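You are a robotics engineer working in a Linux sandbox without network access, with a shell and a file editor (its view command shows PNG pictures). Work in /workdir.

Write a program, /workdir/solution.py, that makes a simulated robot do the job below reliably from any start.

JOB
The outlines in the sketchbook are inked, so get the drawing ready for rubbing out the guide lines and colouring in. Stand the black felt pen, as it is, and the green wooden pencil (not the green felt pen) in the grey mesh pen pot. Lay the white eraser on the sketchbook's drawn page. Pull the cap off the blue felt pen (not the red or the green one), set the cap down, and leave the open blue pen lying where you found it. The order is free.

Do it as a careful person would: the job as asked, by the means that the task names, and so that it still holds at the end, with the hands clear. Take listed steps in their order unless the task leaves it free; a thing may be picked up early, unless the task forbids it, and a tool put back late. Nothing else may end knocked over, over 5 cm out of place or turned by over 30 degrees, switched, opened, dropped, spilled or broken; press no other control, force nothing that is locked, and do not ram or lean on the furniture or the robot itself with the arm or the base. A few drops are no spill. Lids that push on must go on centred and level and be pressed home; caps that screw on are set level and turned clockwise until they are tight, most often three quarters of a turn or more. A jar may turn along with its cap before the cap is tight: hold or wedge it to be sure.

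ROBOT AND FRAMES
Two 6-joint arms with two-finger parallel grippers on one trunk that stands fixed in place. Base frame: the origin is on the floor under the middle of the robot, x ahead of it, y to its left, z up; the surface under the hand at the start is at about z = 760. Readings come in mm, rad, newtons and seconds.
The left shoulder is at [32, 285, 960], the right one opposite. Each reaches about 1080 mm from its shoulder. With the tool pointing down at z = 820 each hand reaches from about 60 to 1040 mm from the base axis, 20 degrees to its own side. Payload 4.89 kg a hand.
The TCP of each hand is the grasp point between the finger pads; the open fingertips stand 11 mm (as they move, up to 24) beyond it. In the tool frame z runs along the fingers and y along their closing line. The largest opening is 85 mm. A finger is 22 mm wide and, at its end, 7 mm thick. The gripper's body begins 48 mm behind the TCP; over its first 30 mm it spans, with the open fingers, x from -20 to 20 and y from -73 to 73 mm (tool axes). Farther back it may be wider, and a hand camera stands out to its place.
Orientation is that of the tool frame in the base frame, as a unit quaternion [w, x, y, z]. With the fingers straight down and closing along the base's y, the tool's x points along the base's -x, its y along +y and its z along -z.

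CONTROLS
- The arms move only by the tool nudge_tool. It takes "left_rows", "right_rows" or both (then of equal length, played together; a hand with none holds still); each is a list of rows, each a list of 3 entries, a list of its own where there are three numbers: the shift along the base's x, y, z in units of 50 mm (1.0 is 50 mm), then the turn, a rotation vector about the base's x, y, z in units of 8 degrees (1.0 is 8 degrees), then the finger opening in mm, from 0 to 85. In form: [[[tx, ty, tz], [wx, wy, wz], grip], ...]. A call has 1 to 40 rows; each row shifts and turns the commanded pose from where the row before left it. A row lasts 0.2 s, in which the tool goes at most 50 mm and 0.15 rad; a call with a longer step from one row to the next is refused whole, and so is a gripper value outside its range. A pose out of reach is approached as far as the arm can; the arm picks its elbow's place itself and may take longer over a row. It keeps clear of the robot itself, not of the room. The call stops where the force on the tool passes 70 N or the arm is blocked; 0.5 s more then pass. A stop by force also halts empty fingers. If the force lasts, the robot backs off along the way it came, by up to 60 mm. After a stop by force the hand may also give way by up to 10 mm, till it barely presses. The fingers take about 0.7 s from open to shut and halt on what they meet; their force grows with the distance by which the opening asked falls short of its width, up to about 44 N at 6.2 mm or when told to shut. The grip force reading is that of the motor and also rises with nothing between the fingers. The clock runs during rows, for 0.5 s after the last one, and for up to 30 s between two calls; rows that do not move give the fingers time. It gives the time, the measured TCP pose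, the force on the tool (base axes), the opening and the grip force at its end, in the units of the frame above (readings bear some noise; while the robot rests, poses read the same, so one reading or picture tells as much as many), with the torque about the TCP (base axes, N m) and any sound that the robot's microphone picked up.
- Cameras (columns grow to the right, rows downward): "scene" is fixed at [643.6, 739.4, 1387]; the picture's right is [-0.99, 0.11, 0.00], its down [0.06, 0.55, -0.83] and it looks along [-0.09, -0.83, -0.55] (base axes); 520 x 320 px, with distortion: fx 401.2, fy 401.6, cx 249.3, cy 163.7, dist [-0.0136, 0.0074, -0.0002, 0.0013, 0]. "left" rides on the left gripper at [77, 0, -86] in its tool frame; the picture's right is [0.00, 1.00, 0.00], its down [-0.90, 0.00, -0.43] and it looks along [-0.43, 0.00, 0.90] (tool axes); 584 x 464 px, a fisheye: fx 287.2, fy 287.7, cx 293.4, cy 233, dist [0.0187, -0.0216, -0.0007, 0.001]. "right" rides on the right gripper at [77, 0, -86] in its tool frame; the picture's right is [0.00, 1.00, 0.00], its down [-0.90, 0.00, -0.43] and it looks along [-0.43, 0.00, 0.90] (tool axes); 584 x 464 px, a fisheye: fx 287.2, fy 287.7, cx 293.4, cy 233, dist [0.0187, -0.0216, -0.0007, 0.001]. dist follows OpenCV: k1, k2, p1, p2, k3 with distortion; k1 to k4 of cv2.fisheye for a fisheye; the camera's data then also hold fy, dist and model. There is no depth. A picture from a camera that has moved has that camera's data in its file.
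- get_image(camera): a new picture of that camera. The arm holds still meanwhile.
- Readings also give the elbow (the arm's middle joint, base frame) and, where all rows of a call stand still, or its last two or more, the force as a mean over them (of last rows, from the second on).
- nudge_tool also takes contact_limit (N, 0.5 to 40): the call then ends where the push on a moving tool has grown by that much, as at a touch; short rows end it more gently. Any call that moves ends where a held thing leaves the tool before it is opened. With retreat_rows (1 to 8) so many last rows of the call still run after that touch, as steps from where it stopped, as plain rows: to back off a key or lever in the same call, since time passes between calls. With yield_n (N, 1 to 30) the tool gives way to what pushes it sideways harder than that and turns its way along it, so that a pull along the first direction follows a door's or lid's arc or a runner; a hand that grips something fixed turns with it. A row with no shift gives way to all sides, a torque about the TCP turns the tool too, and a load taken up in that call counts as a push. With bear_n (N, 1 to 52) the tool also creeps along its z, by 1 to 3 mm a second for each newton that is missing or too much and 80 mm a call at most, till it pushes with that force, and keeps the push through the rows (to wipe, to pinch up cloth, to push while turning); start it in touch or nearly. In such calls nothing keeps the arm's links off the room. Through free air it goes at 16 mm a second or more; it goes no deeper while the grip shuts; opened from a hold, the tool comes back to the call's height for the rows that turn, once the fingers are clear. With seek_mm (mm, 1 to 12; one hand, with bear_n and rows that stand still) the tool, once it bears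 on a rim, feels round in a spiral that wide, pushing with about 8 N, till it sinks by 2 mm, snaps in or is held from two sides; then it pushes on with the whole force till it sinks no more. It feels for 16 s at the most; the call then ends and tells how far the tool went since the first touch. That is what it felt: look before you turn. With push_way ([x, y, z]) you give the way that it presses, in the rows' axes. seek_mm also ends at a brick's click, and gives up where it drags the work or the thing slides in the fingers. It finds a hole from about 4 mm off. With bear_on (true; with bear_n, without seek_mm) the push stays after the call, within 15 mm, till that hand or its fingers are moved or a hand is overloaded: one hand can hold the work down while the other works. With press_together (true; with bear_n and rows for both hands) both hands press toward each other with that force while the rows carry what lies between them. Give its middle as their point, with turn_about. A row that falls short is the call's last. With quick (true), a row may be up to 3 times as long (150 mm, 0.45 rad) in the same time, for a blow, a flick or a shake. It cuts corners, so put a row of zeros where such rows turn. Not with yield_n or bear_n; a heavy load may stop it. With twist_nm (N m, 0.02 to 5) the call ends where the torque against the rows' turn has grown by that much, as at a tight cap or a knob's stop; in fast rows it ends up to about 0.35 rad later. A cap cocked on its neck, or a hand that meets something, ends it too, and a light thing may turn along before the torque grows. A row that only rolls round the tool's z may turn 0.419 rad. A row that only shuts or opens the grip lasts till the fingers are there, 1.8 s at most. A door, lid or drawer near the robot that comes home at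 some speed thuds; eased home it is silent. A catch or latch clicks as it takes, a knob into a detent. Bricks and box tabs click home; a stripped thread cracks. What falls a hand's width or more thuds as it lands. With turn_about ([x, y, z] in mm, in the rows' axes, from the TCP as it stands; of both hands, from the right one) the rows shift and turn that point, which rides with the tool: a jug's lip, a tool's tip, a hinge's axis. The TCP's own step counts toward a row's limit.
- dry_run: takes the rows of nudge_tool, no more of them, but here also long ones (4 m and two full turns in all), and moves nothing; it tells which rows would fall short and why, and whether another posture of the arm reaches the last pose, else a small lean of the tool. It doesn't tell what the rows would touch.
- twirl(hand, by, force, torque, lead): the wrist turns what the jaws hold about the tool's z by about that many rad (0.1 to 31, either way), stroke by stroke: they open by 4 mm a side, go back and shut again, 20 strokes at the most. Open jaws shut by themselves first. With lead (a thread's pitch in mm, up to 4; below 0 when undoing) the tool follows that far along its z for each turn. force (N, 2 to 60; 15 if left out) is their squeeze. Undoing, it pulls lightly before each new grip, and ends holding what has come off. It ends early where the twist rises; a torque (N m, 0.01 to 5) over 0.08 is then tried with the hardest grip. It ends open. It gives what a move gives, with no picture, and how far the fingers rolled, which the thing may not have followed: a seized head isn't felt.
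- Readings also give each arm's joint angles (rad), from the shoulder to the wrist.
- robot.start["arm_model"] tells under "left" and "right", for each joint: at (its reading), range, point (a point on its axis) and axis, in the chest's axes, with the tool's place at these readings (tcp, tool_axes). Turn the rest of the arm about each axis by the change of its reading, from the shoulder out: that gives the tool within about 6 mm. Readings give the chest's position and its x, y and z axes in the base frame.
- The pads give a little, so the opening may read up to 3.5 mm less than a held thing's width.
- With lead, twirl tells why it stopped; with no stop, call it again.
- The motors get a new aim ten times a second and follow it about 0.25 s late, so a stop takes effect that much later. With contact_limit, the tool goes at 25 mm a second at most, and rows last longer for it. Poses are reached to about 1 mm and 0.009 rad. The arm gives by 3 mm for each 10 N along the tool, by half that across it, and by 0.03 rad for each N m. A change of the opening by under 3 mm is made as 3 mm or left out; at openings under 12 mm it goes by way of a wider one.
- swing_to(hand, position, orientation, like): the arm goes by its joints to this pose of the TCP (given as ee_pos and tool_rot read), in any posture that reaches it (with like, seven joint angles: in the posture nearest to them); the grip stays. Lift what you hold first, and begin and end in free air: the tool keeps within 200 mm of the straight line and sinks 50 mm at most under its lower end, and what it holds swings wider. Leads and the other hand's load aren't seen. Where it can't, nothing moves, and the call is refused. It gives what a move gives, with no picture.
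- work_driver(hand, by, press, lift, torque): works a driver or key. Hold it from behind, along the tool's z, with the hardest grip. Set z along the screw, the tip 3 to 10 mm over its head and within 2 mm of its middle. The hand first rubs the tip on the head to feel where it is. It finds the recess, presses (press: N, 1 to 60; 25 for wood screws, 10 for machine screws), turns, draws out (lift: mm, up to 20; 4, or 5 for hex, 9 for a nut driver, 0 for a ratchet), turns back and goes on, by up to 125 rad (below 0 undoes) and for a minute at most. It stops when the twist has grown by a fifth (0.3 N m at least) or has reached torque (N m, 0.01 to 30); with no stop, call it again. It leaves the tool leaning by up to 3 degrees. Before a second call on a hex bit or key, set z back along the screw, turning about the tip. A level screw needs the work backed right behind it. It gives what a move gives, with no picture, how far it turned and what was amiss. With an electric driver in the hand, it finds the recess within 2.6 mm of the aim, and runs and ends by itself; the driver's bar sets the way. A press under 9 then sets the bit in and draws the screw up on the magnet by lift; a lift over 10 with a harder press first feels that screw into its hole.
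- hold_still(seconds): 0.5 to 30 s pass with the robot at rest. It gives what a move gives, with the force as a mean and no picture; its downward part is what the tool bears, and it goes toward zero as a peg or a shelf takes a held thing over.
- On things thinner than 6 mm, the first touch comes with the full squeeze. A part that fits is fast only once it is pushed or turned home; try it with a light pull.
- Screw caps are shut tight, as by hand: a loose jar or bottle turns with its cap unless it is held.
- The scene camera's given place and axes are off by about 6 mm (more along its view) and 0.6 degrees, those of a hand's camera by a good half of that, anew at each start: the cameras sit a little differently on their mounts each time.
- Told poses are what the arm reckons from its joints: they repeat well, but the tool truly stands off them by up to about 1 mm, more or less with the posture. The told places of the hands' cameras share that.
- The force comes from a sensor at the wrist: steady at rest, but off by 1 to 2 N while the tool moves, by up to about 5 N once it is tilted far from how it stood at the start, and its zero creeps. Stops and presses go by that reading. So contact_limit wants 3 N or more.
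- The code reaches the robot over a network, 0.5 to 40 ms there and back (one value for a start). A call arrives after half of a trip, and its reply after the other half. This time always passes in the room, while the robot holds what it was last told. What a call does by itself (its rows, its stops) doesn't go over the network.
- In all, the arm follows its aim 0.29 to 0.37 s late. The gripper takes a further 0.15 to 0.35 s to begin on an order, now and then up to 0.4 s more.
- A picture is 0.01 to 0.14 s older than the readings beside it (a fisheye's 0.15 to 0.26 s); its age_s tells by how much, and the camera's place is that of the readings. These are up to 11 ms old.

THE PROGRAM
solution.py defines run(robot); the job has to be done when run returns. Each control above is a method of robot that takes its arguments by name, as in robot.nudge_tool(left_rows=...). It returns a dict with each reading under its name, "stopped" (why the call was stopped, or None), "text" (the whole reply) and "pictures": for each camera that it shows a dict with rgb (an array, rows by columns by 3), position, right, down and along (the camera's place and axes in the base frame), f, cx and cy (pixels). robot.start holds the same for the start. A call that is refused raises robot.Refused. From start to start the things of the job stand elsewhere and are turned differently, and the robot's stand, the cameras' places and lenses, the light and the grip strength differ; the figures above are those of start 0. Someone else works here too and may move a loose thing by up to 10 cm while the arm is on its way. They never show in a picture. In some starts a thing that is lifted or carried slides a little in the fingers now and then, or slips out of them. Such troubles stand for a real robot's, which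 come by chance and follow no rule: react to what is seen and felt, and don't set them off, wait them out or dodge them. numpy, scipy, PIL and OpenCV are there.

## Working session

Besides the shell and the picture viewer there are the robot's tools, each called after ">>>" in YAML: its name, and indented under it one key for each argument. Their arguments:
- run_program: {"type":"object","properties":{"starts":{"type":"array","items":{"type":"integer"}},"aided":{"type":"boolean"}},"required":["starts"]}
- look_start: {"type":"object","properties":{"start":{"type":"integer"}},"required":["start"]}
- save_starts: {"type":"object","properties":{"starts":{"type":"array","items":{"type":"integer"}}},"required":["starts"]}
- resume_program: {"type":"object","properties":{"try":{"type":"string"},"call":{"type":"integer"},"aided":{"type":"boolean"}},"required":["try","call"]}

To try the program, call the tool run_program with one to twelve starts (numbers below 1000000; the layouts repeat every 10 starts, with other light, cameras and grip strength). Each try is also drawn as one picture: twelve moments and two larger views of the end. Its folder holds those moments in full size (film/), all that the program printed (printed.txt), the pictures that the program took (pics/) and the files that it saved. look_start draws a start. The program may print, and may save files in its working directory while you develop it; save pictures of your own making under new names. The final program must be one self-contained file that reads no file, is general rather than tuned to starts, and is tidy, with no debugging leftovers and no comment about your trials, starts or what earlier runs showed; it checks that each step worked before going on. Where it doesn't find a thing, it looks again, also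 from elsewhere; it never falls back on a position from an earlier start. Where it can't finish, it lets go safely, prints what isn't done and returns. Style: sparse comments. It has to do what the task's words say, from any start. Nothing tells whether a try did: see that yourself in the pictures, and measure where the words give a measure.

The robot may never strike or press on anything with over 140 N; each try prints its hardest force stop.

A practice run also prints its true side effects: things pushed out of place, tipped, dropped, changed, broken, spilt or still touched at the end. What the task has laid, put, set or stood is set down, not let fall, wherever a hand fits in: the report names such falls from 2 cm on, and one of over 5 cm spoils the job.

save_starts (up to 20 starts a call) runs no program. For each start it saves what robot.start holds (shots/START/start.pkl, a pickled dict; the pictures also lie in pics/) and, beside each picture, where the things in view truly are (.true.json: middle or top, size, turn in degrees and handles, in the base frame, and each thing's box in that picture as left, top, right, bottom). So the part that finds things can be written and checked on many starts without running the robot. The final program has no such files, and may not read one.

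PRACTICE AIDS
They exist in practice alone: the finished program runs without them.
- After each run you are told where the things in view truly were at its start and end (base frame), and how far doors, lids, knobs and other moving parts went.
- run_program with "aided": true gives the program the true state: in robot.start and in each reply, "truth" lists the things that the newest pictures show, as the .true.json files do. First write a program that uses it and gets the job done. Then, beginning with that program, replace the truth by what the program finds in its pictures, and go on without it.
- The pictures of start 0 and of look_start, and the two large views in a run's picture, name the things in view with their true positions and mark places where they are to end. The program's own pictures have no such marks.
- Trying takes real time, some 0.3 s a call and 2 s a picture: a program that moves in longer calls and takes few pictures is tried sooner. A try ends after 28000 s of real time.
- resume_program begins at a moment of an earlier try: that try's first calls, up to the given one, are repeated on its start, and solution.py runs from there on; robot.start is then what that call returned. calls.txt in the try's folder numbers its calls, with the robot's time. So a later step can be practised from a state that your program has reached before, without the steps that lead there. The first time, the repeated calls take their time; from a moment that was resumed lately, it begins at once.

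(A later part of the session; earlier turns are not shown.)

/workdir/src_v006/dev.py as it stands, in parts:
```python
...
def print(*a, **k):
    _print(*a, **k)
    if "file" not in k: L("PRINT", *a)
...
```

>>> run_program:
  starts: [100,101,102,103,104,105,106,107,108,109]

```text
start 100: the program ran to its end; ended at 300 s after 122 calls; force stops 0; side effects: none; picture: runs/010_start100/film.png
truly, at the start (base frame, mm): felt pen middle [868.0, -109.0, 781.0], turned -137.0 degrees; pen pot top [625.0, 204.0, 764.0], turned 10.0 degrees; drawing pencil middle [555.0, -400.0, 764.0], turned -90.0 degrees; eraser middle [546.0, 220.0, 766.0], turned -78.0 degrees; sketchbook middle [924.0, -126.0, 770.0], turned -111.0 degrees; felt pen middle [621.0, -49.0, 765.0], turned 0.0 degrees; pen pot middle [625.0, 204.0, 809.0], turned 10.0 degrees; paint jar lid middle [838.0, -302.0, 799.0], turned -73.0 degrees; paint jar lid middle [871.0, -320.0, 799.0], turned -113.0 degrees; red paint jar middle [838.0, -302.0, 781.0], turned -73.0 degrees; pen cap middle [781.0, -232.0, 765.0], turned -43.0 degrees; violet paint jar middle [871.0, -320.0, 781.0], turned -113.0 degrees; pen cap middle [621.0, 19.0, 765.0], turned 0.0 degrees; mobile phone middle [830.0, -467.0, 765.0], turned -127.0 degrees; paint jar lid middle [907.0, -336.0, 766.0], turned -70.0 degrees; lamp head middle [1024.0, -402.0, 1002.0], turned to -0.0 degrees (shut 0.0, open 75.0)
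truly, at the end (base frame, mm): felt pen middle [635.0, 203.0, 825.0], turned 2.0 degrees; pen pot top [625.0, 204.0, 764.0], turned 10.0 degrees; drawing pencil middle [647.0, 218.0, 843.0], turned 34.0 degrees; eraser middle [926.0, -121.0, 782.0], turned -52.0 degrees; sketchbook middle [924.0, -126.0, 770.0], turned -111.0 degrees; felt pen middle [624.0, -48.0, 765.0], turned -1.0 degrees; pen pot middle [625.0, 204.0, 809.0], turned 10.0 degrees; water spray trigger middle [740.0, -700.0, 940.0], turned to -0.0 degrees (shut 0.0, open 20.0); water spray middle [735.0, -730.0, 872.0], turned -100.0 degrees; mobile phone middle [830.0, -467.0, 765.0], turned -127.0 degrees
truly, parts that move: lamp head turns from 0 (shut) to 75 (open) degrees: -0 at the start, -0 to -0 on the way, -0 at the end; painted page turns from 0 (shut) to 181 (open) degrees: -0 at the start, -0 to -0 on the way, -0 at the end; second page turns from 0 (shut) to 181 (open) degrees: -0 at the start, -0 to -0 on the way, -0 at the end; third page turns from 0 (shut) to 181 (open) degrees: -0 at the start, -0 to -0 on the way, -0 at the end; water spray trigger turns from 0 (shut) to 20 (open) degrees: -0 at the start, -0 to -0 on the way, -0 at the end
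Done.

start 101: the program ran to its end; ended at 278 s after 117 calls; force stops 0; side effects: none; picture: runs/010_start101/film.png
truly, at the start (base frame, mm): felt pen middle [868.0, -109.0, 781.0], turned -137.0 degrees; pen pot top [664.0, 430.0, 764.0], turned 151.0 degrees; drawing pencil middle [555.0, -400.0, 764.0], turned -90.0 degrees; eraser middle [610.0, 284.0, 766.0], turned -134.0 degrees; sketchbook middle [924.0, -126.0, 770.0], turned -111.0 degrees; felt pen middle [621.0, -49.0, 765.0], turned 0.0 degrees; pen pot middle [664.0, 430.0, 809.0], turned 151.0 degrees; pen cap middle [621.0, 19.0, 765.0], turned 0.0 degrees; pen cap middle [781.0, -232.0, 765.0], turned -43.0 degrees; paint jar lid middle [838.0, -302.0, 799.0], turned -73.0 degrees; red paint jar middle [838.0, -302.0, 781.0], turned -73.0 degrees
truly, at the end (base frame, mm): felt pen middle [673.0, 429.0, 825.0], turned 0.0 degrees; pen pot top [664.0, 430.0, 764.0], turned 151.0 degrees; drawing pencil middle [683.0, 443.0, 839.0], turned 55.0 degrees; eraser middle [922.0, -116.0, 782.0], turned -171.0 degrees; sketchbook middle [924.0, -126.0, 770.0], turned -111.0 degrees; felt pen middle [625.0, -49.0, 764.0], turned 179.0 degrees; pen pot middle [664.0, 430.0, 809.0], turned 151.0 degrees; water spray trigger middle [740.0, -700.0, 940.0], turned to -0.0 degrees (shut 0.0, open 20.0); water spray middle [735.0, -730.0, 872.0], turned -100.0 degrees; mobile phone middle [830.0, -467.0, 765.0], turned -127.0 degrees
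truly, parts that move: lamp head turns from 0 (shut) to 75 (open) degrees: -0 at the start, -0 to -0 on the way, -0 at the end; painted page turns from 0 (shut) to 181 (open) degrees: -0 at the start, -0 to -0 on the way, -0 at the end; second page turns from 0 (shut) to 181 (open) degrees: -0 at the start, -0 to -0 on the way, -0 at the end; third page turns from 0 (shut) to 181 (open) degrees: -0 at the start, -0 to -0 on the way, -0 at the end; water spray trigger turns from 0 (shut) to 20 (open) degrees: -0 at the start, -0 to -0 on the way, -0 at the end
Done.

start 102: the program ran to its end; ended at 341 s after 137 calls; force stops 0; side effects: none; picture: runs/010_start102/film.png
truly, at the start (base frame, mm): felt pen middle [918.0, -59.0, 781.0], turned -137.0 degrees; pen pot top [652.0, 204.0, 764.0], turned -172.0 degrees; drawing pencil middle [605.0, -350.0, 764.0], turned -90.0 degrees; eraser middle [745.0, 145.0, 766.0], turned 175.0 degrees; sketchbook middle [974.0, -76.0, 770.0], turned -111.0 degrees; felt pen middle [671.0, 1.0, 765.0], turned 0.0 degrees; pen pot middle [652.0, 204.0, 809.0], turned -172.0 degrees; pen cap middle [671.0, 69.0, 765.0], turned 0.0 degrees; paint palette middle [913.0, 172.0, 764.0], turned -90.0 degrees; pen cap middle [831.0, -182.0, 765.0], turned -43.0 degrees; paint jar lid middle [888.0, -252.0, 799.0], turned -73.0 degrees; red paint jar middle [888.0, -252.0, 781.0], turned -73.0 degrees; paint jar lid middle [921.0, -270.0, 799.0], turned -113.0 degrees
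truly, at the end (base frame, mm): felt pen middle [657.0, 210.0, 826.0], turned -8.0 degrees; pen pot top [652.0, 204.0, 764.0], turned -172.0 degrees; drawing pencil middle [671.0, 211.0, 837.0], turned 118.0 degrees; eraser middle [953.0, -83.0, 782.0], turned 29.0 degrees; sketchbook middle [974.0, -76.0, 770.0], turned -111.0 degrees; felt pen middle [670.0, 2.0, 765.0], turned -1.0 degrees; pen pot middle [652.0, 204.0, 809.0], turned -172.0 degrees; water spray middle [785.0, -680.0, 872.0], turned -100.0 degrees
truly, parts that move: water spray trigger turns from 0 (shut) to 20 (open) degrees: -0 at the start, -0 to -0 on the way, -0 at the end; painted page turns from 0 (shut) to 181 (open) degrees: -0 at the start, -0 to -0 on the way, -0 at the end; third page turns from 0 (shut) to 181 (open) degrees: -0 at the start, -0 to -0 on the way, -0 at the end; second page turns from 0 (shut) to 181 (open) degrees: -0 at the start, -0 to -0 on the way, -0 at the end; phone volume key slides from 0 (shut) to 1 (open) mm: -0 at the start, -0 to -0 on the way, -0 at the end
laying the eraser on the page: the eraser is no longer where it was
Done.

start 103: the program ran to its end; ended at 290 s after 116 calls; force stops 0; side effects: none; picture: runs/010_start103/film.png
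truly, at the start (base frame, mm): felt pen middle [918.0, -59.0, 781.0], turned -137.0 degrees; pen pot top [848.0, 423.0, 764.0], turned -161.0 degrees; drawing pencil middle [605.0, -350.0, 764.0], turned -90.0 degrees; eraser middle [799.0, -72.0, 766.0], turned -95.0 degrees; sketchbook middle [974.0, -76.0, 770.0], turned -111.0 degrees; felt pen middle [671.0, 1.0, 765.0], turned 0.0 degrees; paint jar lid middle [888.0, -252.0, 799.0], turned -73.0 degrees; pen cap middle [671.0, 69.0, 765.0], turned 0.0 degrees; pen cap middle [831.0, -182.0, 765.0], turned -43.0 degrees; red paint jar middle [888.0, -252.0, 781.0], turned -73.0 degrees; paint jar lid middle [921.0, -270.0, 799.0], turned -113.0 degrees; mobile phone middle [880.0, -417.0, 765.0], turned -127.0 degrees; violet paint jar middle [921.0, -270.0, 781.0], turned -113.0 degrees; paint jar lid middle [957.0, -286.0, 766.0], turned -70.0 degrees; pen pot middle [848.0, 423.0, 809.0], turned -161.0 degrees; water spray trigger middle [790.0, -650.0, 940.0], turned to -0.0 degrees (shut 0.0, open 20.0)
truly, at the end (base frame, mm): felt pen middle [866.0, 431.0, 831.0], turned -5.0 degrees; pen pot top [848.0, 423.0, 764.0], turned -161.0 degrees; drawing pencil middle [843.0, 438.0, 836.0], turned 133.0 degrees; eraser middle [977.0, -62.0, 782.0], turned 29.0 degrees; sketchbook middle [974.0, -76.0, 770.0], turned -111.0 degrees; felt pen middle [675.0, 1.0, 764.0], turned 179.0 degrees; water spray trigger middle [790.0, -650.0, 940.0], turned to -0.0 degrees (shut 0.0, open 20.0); water spray middle [785.0, -680.0, 872.0], turned -100.0 degrees; pen pot middle [848.0, 423.0, 809.0], turned -161.0 degrees
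truly, parts that move: water spray trigger turns from 0 (shut) to 20 (open) degrees: -0 at the start, -0 to -0 on the way, -0 at the end; painted page turns from 0 (shut) to 181 (open) degrees: -0 at the start, -0 to -0 on the way, -0 at the end; second page turns from 0 (shut) to 181 (open) degrees: -0 at the start, -0 to -0 on the way, -0 at the end; third page turns from 0 (shut) to 181 (open) degrees: -0 at the start, -0 to -0 on the way, -0 at the end
Done.

start 104: the program ran to its end; ended at 309 s after 126 calls; force stops 0; side effects: none; picture: runs/010_start104/film.png
truly, at the start (base frame, mm): felt pen middle [918.0, -9.0, 781.0], turned -137.0 degrees; pen pot top [619.0, 275.0, 764.0], turned -84.0 degrees; drawing pencil middle [605.0, -300.0, 764.0], turned -90.0 degrees; eraser middle [763.0, 264.0, 766.0], turned -81.0 degrees; sketchbook middle [974.0, -26.0, 770.0], turned -111.0 degrees; felt pen middle [671.0, 51.0, 765.0], turned 0.0 degrees; pen pot middle [619.0, 275.0, 809.0], turned -84.0 degrees; pen cap middle [671.0, 119.0, 765.0], turned 0.0 degrees; pen cap middle [831.0, -132.0, 765.0], turned -43.0 degrees; paint jar lid middle [888.0, -202.0, 799.0], turned -73.0 degrees; paint palette middle [913.0, 222.0, 764.0], turned -90.0 degrees
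truly, at the end (base frame, mm): felt pen middle [624.0, 282.0, 825.0], turned -55.0 degrees; pen pot top [619.0, 275.0, 764.0], turned -84.0 degrees; drawing pencil middle [640.0, 277.0, 838.0], turned 57.0 degrees; eraser middle [961.0, -15.0, 782.0], turned -31.0 degrees; sketchbook middle [974.0, -26.0, 770.0], turned -111.0 degrees; felt pen middle [674.0, 51.0, 764.0], turned 179.0 degrees; pen pot middle [619.0, 275.0, 809.0], turned -84.0 degrees; water spray trigger middle [790.0, -600.0, 940.0], turned to -0.0 degrees (shut 0.0, open 20.0); water spray middle [785.0, -630.0, 872.0], turned -100.0 degrees
truly, parts that move: water spray trigger turns from 0 (shut) to 20 (open) degrees: -0 at the start, -0 to -0 on the way, -0 at the end; painted page turns from 0 (shut) to 181 (open) degrees: -0 at the start, -0 to -0 on the way, -0 at the end; second page turns from 0 (shut) to 181 (open) degrees: -0 at the start, -0 to -0 on the way, -0 at the end; third page turns from 0 (shut) to 181 (open) degrees: -0 at the start, -0 to -0 on the way, -0 at the end
Done.

start 105: the program ran to its end; ended at 340 s after 138 calls; force stops 0; side effects: none; picture: runs/010_start105/film.png
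truly, at the start (base frame, mm): felt pen middle [918.0, -9.0, 781.0], turned -137.0 degrees; pen pot top [818.0, 474.0, 764.0], turned 62.0 degrees; drawing pencil middle [605.0, -300.0, 764.0], turned -90.0 degrees; eraser middle [671.0, 195.0, 766.0], turned 37.0 degrees; sketchbook middle [974.0, -26.0, 770.0], turned -111.0 degrees; felt pen middle [671.0, 51.0, 765.0], turned 0.0 degrees; pen cap middle [671.0, 119.0, 765.0], turned 0.0 degrees; pen pot middle [818.0, 474.0, 809.0], turned 62.0 degrees; paint palette middle [913.0, 222.0, 764.0], turned -90.0 degrees; pen cap middle [831.0, -132.0, 765.0], turned -43.0 degrees; paint jar lid middle [888.0, -202.0, 799.0], turned -73.0 degrees
truly, at the end (base frame, mm): felt pen middle [828.0, 470.0, 826.0], turned 33.0 degrees; pen pot top [818.0, 474.0, 764.0], turned 62.0 degrees; drawing pencil middle [834.0, 484.0, 837.0], turned 32.0 degrees; eraser middle [977.0, -18.0, 782.0], turned 29.0 degrees; sketchbook middle [974.0, -26.0, 770.0], turned -111.0 degrees; felt pen middle [672.0, 51.0, 765.0], turned 178.0 degrees; water spray trigger middle [790.0, -600.0, 940.0], turned to -0.0 degrees (shut 0.0, open 20.0); water spray middle [785.0, -630.0, 872.0], turned -100.0 degrees; pen pot middle [818.0, 474.0, 809.0], turned 62.0 degrees
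truly, parts that move: water spray trigger turns from 0 (shut) to 20 (open) degrees: -0 at the start, -0 to -0 on the way, -0 at the end; painted page turns from 0 (shut) to 181 (open) degrees: -0 at the start, -0 to -0 on the way, -0 at the end; second page turns from 0 (shut) to 181 (open) degrees: -0 at the start, -0 to -0 on the way, -0 at the end; third page turns from 0 (shut) to 181 (open) degrees: -0 at the start, -0 to -0 on the way, -0 at the end; phone volume key slides from 0 (shut) to 1 (open) mm: -0 at the start, -0 to -0 on the way, -0 at the end
Done.

start 106: the program ran to its end; ended at 287 s after 118 calls; force stops 0; side effects: none; picture: runs/010_start106/film.png
truly, at the start (base frame, mm): felt pen middle [868.0, -59.0, 781.0], turned -137.0 degrees; pen pot top [617.0, 471.0, 764.0], turned -17.0 degrees; drawing pencil middle [555.0, -350.0, 764.0], turned -90.0 degrees; eraser middle [561.0, 215.0, 766.0], turned 163.0 degrees; sketchbook middle [924.0, -76.0, 770.0], turned -111.0 degrees; felt pen middle [621.0, 1.0, 765.0], turned 0.0 degrees; pen cap middle [621.0, 69.0, 765.0], turned 0.0 degrees; pen pot middle [617.0, 471.0, 809.0], turned -17.0 degrees; paint jar lid middle [838.0, -252.0, 799.0], turned -73.0 degrees; pen cap middle [781.0, -182.0, 765.0], turned -43.0 degrees; red paint jar middle [838.0, -252.0, 781.0], turned -73.0 degrees; paint jar lid middle [871.0, -270.0, 799.0], turned -113.0 degrees; violet paint jar middle [871.0, -270.0, 781.0], turned -113.0 degrees; paint palette middle [863.0, 172.0, 764.0], turned -90.0 degrees; mobile phone middle [830.0, -417.0, 765.0], turned -127.0 degrees; paint jar lid middle [907.0, -286.0, 766.0], turned -70.0 degrees
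truly, at the end (base frame, mm): felt pen middle [640.0, 476.0, 833.0], turned -5.0 degrees; pen pot top [617.0, 471.0, 764.0], turned -17.0 degrees; drawing pencil middle [629.0, 482.0, 836.0], turned 63.0 degrees; eraser middle [916.0, -73.0, 782.0], turned -172.0 degrees; sketchbook middle [924.0, -76.0, 770.0], turned -111.0 degrees; felt pen middle [630.0, 2.0, 765.0], turned 178.0 degrees; pen pot middle [617.0, 471.0, 809.0], turned -17.0 degrees; water spray trigger middle [740.0, -650.0, 940.0], turned to -0.0 degrees (shut 0.0, open 20.0); water spray middle [735.0, -680.0, 872.0], turned -100.0 degrees; mobile phone middle [830.0, -417.0, 765.0], turned -127.0 degrees
truly, parts that move: water spray trigger turns from 0 (shut) to 20 (open) degrees: -0 at the start, -0 to -0 on the way, -0 at the end; painted page turns from 0 (shut) to 181 (open) degrees: -0 at the start, -0 to -0 on the way, -0 at the end; second page turns from 0 (shut) to 181 (open) degrees: -0 at the start, -0 to -0 on the way, -0 at the end; third page turns from 0 (shut) to 181 (open) degrees: -0 at the start, -0 to -0 on the way, -0 at the end
Done.

start 107: the program ran to its end; ended at 319 s after 132 calls; force stops 0; side effects: none; picture: runs/010_start107/film.png
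truly, at the start (base frame, mm): felt pen middle [968.0, -9.0, 781.0], turned -137.0 degrees; pen pot top [730.0, 505.0, 764.0], turned 140.0 degrees; drawing pencil middle [655.0, -300.0, 764.0], turned -90.0 degrees; eraser middle [780.0, -40.0, 766.0], turned 71.0 degrees; sketchbook middle [1024.0, -26.0, 770.0], turned -111.0 degrees; felt pen middle [721.0, 52.0, 765.0], turned 0.0 degrees; pen pot middle [730.0, 505.0, 809.0], turned 140.0 degrees; pen cap middle [721.0, 119.0, 765.0], turned 0.0 degrees; paint palette middle [963.0, 222.0, 764.0], turned -90.0 degrees
truly, at the end (base frame, mm): felt pen middle [747.0, 513.0, 831.0], turned 0.0 degrees; pen pot top [730.0, 505.0, 764.0], turned 140.0 degrees; drawing pencil middle [754.0, 500.0, 840.0], turned 139.0 degrees; eraser middle [1007.0, -28.0, 782.0], turned 8.0 degrees; sketchbook middle [1024.0, -26.0, 770.0], turned -111.0 degrees; felt pen middle [717.0, 52.0, 764.0], turned -1.0 degrees; pen pot middle [730.0, 505.0, 809.0], turned 140.0 degrees; water spray trigger middle [840.0, -600.0, 940.0], turned to -0.0 degrees (shut 0.0, open 20.0); water spray middle [835.0, -630.0, 872.0], turned -100.0 degrees
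truly, parts that move: water spray trigger turns from 0 (shut) to 20 (open) degrees: -0 at the start, -0 to -0 on the way, -0 at the end; painted page turns from 0 (shut) to 181 (open) degrees: -0 at the start, -0 to -0 on the way, -0 at the end; second page turns from 0 (shut) to 181 (open) degrees: -0 at the start, -0 to -0 on the way, -0 at the end; third page turns from 0 (shut) to 181 (open) degrees: -0 at the start, -0 to -0 on the way, -0 at the end
Done.

start 108: the program ran to its end; ended at 290 s after 118 calls; force stops 0; side effects: none; picture: runs/010_start108/film.png
truly, at the start (base frame, mm): felt pen middle [918.0, -59.0, 781.0], turned -137.0 degrees; pen pot top [661.0, 543.0, 764.0], turned -11.0 degrees; drawing pencil middle [605.0, -350.0, 764.0], turned -90.0 degrees; eraser middle [596.0, 99.0, 766.0], turned -39.0 degrees; sketchbook middle [974.0, -76.0, 770.0], turned -111.0 degrees; felt pen middle [671.0, 1.0, 765.0], turned 0.0 degrees; pen pot middle [661.0, 543.0, 809.0], turned -11.0 degrees; pen cap middle [831.0, -182.0, 765.0], turned -43.0 degrees; pen cap middle [671.0, 69.0, 765.0], turned 0.0 degrees; paint jar lid middle [888.0, -252.0, 799.0], turned -73.0 degrees; red paint jar middle [888.0, -252.0, 781.0], turned -73.0 degrees; paint jar lid middle [921.0, -270.0, 799.0], turned -113.0 degrees; violet paint jar middle [921.0, -270.0, 781.0], turned -113.0 degrees
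truly, at the end (base frame, mm): felt pen middle [678.0, 549.0, 830.0], turned -8.0 degrees; pen pot top [661.0, 543.0, 764.0], turned -11.0 degrees; drawing pencil middle [673.0, 559.0, 837.0], turned -11.0 degrees; eraser middle [967.0, -63.0, 782.0], turned -151.0 degrees; sketchbook middle [974.0, -76.0, 770.0], turned -111.0 degrees; felt pen middle [674.0, 1.0, 764.0], turned 178.0 degrees; pen pot middle [661.0, 543.0, 809.0], turned -11.0 degrees; water spray trigger middle [790.0, -650.0, 940.0], turned to -0.0 degrees (shut 0.0, open 20.0); water spray middle [785.0, -680.0, 872.0], turned -100.0 degrees
truly, parts that move: water spray trigger turns from 0 (shut) to 20 (open) degrees: -0 at the start, -0 to -0 on the way, -0 at the end; lamp head turns from 0 (shut) to 75 (open) degrees: -0 at the start, -0 to -0 on the way, -0 at the end; painted page turns from 0 (shut) to 181 (open) degrees: -0 at the start, -0 to -0 on the way, -0 at the end; second page turns from 0 (shut) to 181 (open) degrees: -0 at the start, -0 to -0 on the way, -0 at the end; third page turns from 0 (shut) to 181 (open) degrees: -0 at the start, -0 to -0 on the way, -0 at the end
Done.

start 109: the program ran to its end; ended at 274 s after 116 calls; force stops 0; side effects: none; picture: runs/010_start109/film.png
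truly, at the start (base frame, mm): felt pen middle [918.0, -109.0, 781.0], turned -137.0 degrees; pen pot top [718.0, 476.0, 764.0], turned 104.0 degrees; drawing pencil middle [605.0, -400.0, 764.0], turned -90.0 degrees; eraser middle [750.0, -139.0, 766.0], turned -26.0 degrees; sketchbook middle [974.0, -126.0, 770.0], turned -111.0 degrees; felt pen middle [671.0, -48.0, 765.0], turned 0.0 degrees; pen cap middle [671.0, 19.0, 765.0], turned 0.0 degrees; pen pot middle [718.0, 476.0, 809.0], turned 104.0 degrees; paint palette middle [913.0, 122.0, 764.0], turned -90.0 degrees
truly, at the end (base frame, mm): felt pen middle [728.0, 474.0, 826.0], turned 10.0 degrees; pen pot top [718.0, 476.0, 764.0], turned 104.0 degrees; drawing pencil middle [731.0, 490.0, 837.0], turned -11.0 degrees; eraser middle [975.0, -113.0, 782.0], turned 9.0 degrees; sketchbook middle [974.0, -126.0, 770.0], turned -111.0 degrees; felt pen middle [672.0, -48.0, 764.0], turned 178.0 degrees; pen pot middle [718.0, 476.0, 809.0], turned 104.0 degrees; water spray trigger middle [790.0, -700.0, 940.0], turned to -0.0 degrees (shut 0.0, open 20.0)
truly, parts that move: water spray trigger turns from 0 (shut) to 20 (open) degrees: -0 at the start, -0 to -0 on the way, -0 at the end; painted page turns from 0 (shut) to 181 (open) degrees: -0 at the start, -0 to -0 on the way, -0 at the end; second page turns from 0 (shut) to 181 (open) degrees: -0 at the start, -0 to -0 on the way, -0 at the end; third page turns from 0 (shut) to 181 (open) degrees: -0 at the start, -0 to -0 on the way, -0 at the end
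Done.
```

```bash
cd /workdir; export PYTHONPATH=$PYTHONPATH:/workdir; cp solution.py tmp/solution_v010.py; ls runs/010_start100/pics | tr '\n' ' '; python3 - <<'E'
import glob,cv2,numpy as np
rows=[]
for k in range(100,110):
    f=sorted(glob.glob(f'runs/010_start{k}/pics/*.png'))
    print(k,len(f))
    t=[]
    for i in (-5,-2,-1):
        im=cv2.imread(f[i])[30:370,90:500];im=cv2.resize(im,None,fx=.75,fy=.75,interpolation=cv2.INTER_AREA);cv2.putText(im,str(k),(3,16),0,.55,(0,0,255),2);t.append(im)
    rows.append(np.hstack(t))
cv2.imwrite('tmp/m.png',np.vstack([np.hstack(rows[i:i+2]) for i in range(0,10,2)]))
E
```

```text
000_left.json 000_left.png 000_right.json 000_right.png 000_scene.json 000_scene.png 002_right.json 002_right.png 004_right.json 004_right.png 007_left.json 007_left.png 011_left.json 011_left.png 013_left.json 013_left.png 017_right.json 017_right.png 021_right.json 021_right.png 045_right.json 045_right.png 049_left.json 049_left.png 052_right.json 052_right.png 057_left.json 057_left.png 074_right.json 074_right.png 077_right.json 077_right.png 083_left.json 083_left.png 085_right.json 085_right.png 087_left.json 087_left.png 092_right.json 092_right.png 103_right.json 103_right.png 106_right.json 106_right.png 108_left.json 108_left.png 110_right.json 110_right.png 114_right.json 114_right.png 129_left.json 129_left.png 132_left.json 132_left.png 136_left.json 136_left.png 138_right.json 138_right.png 142_left.json 142_left.png 144_right.json 144_right.png 146_right.json 146_right.png 148_left.json 148_left.png 100 33
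101 33
102 37
103 33
104 33
105 36
106 33
107 36
108 33
109 33
```

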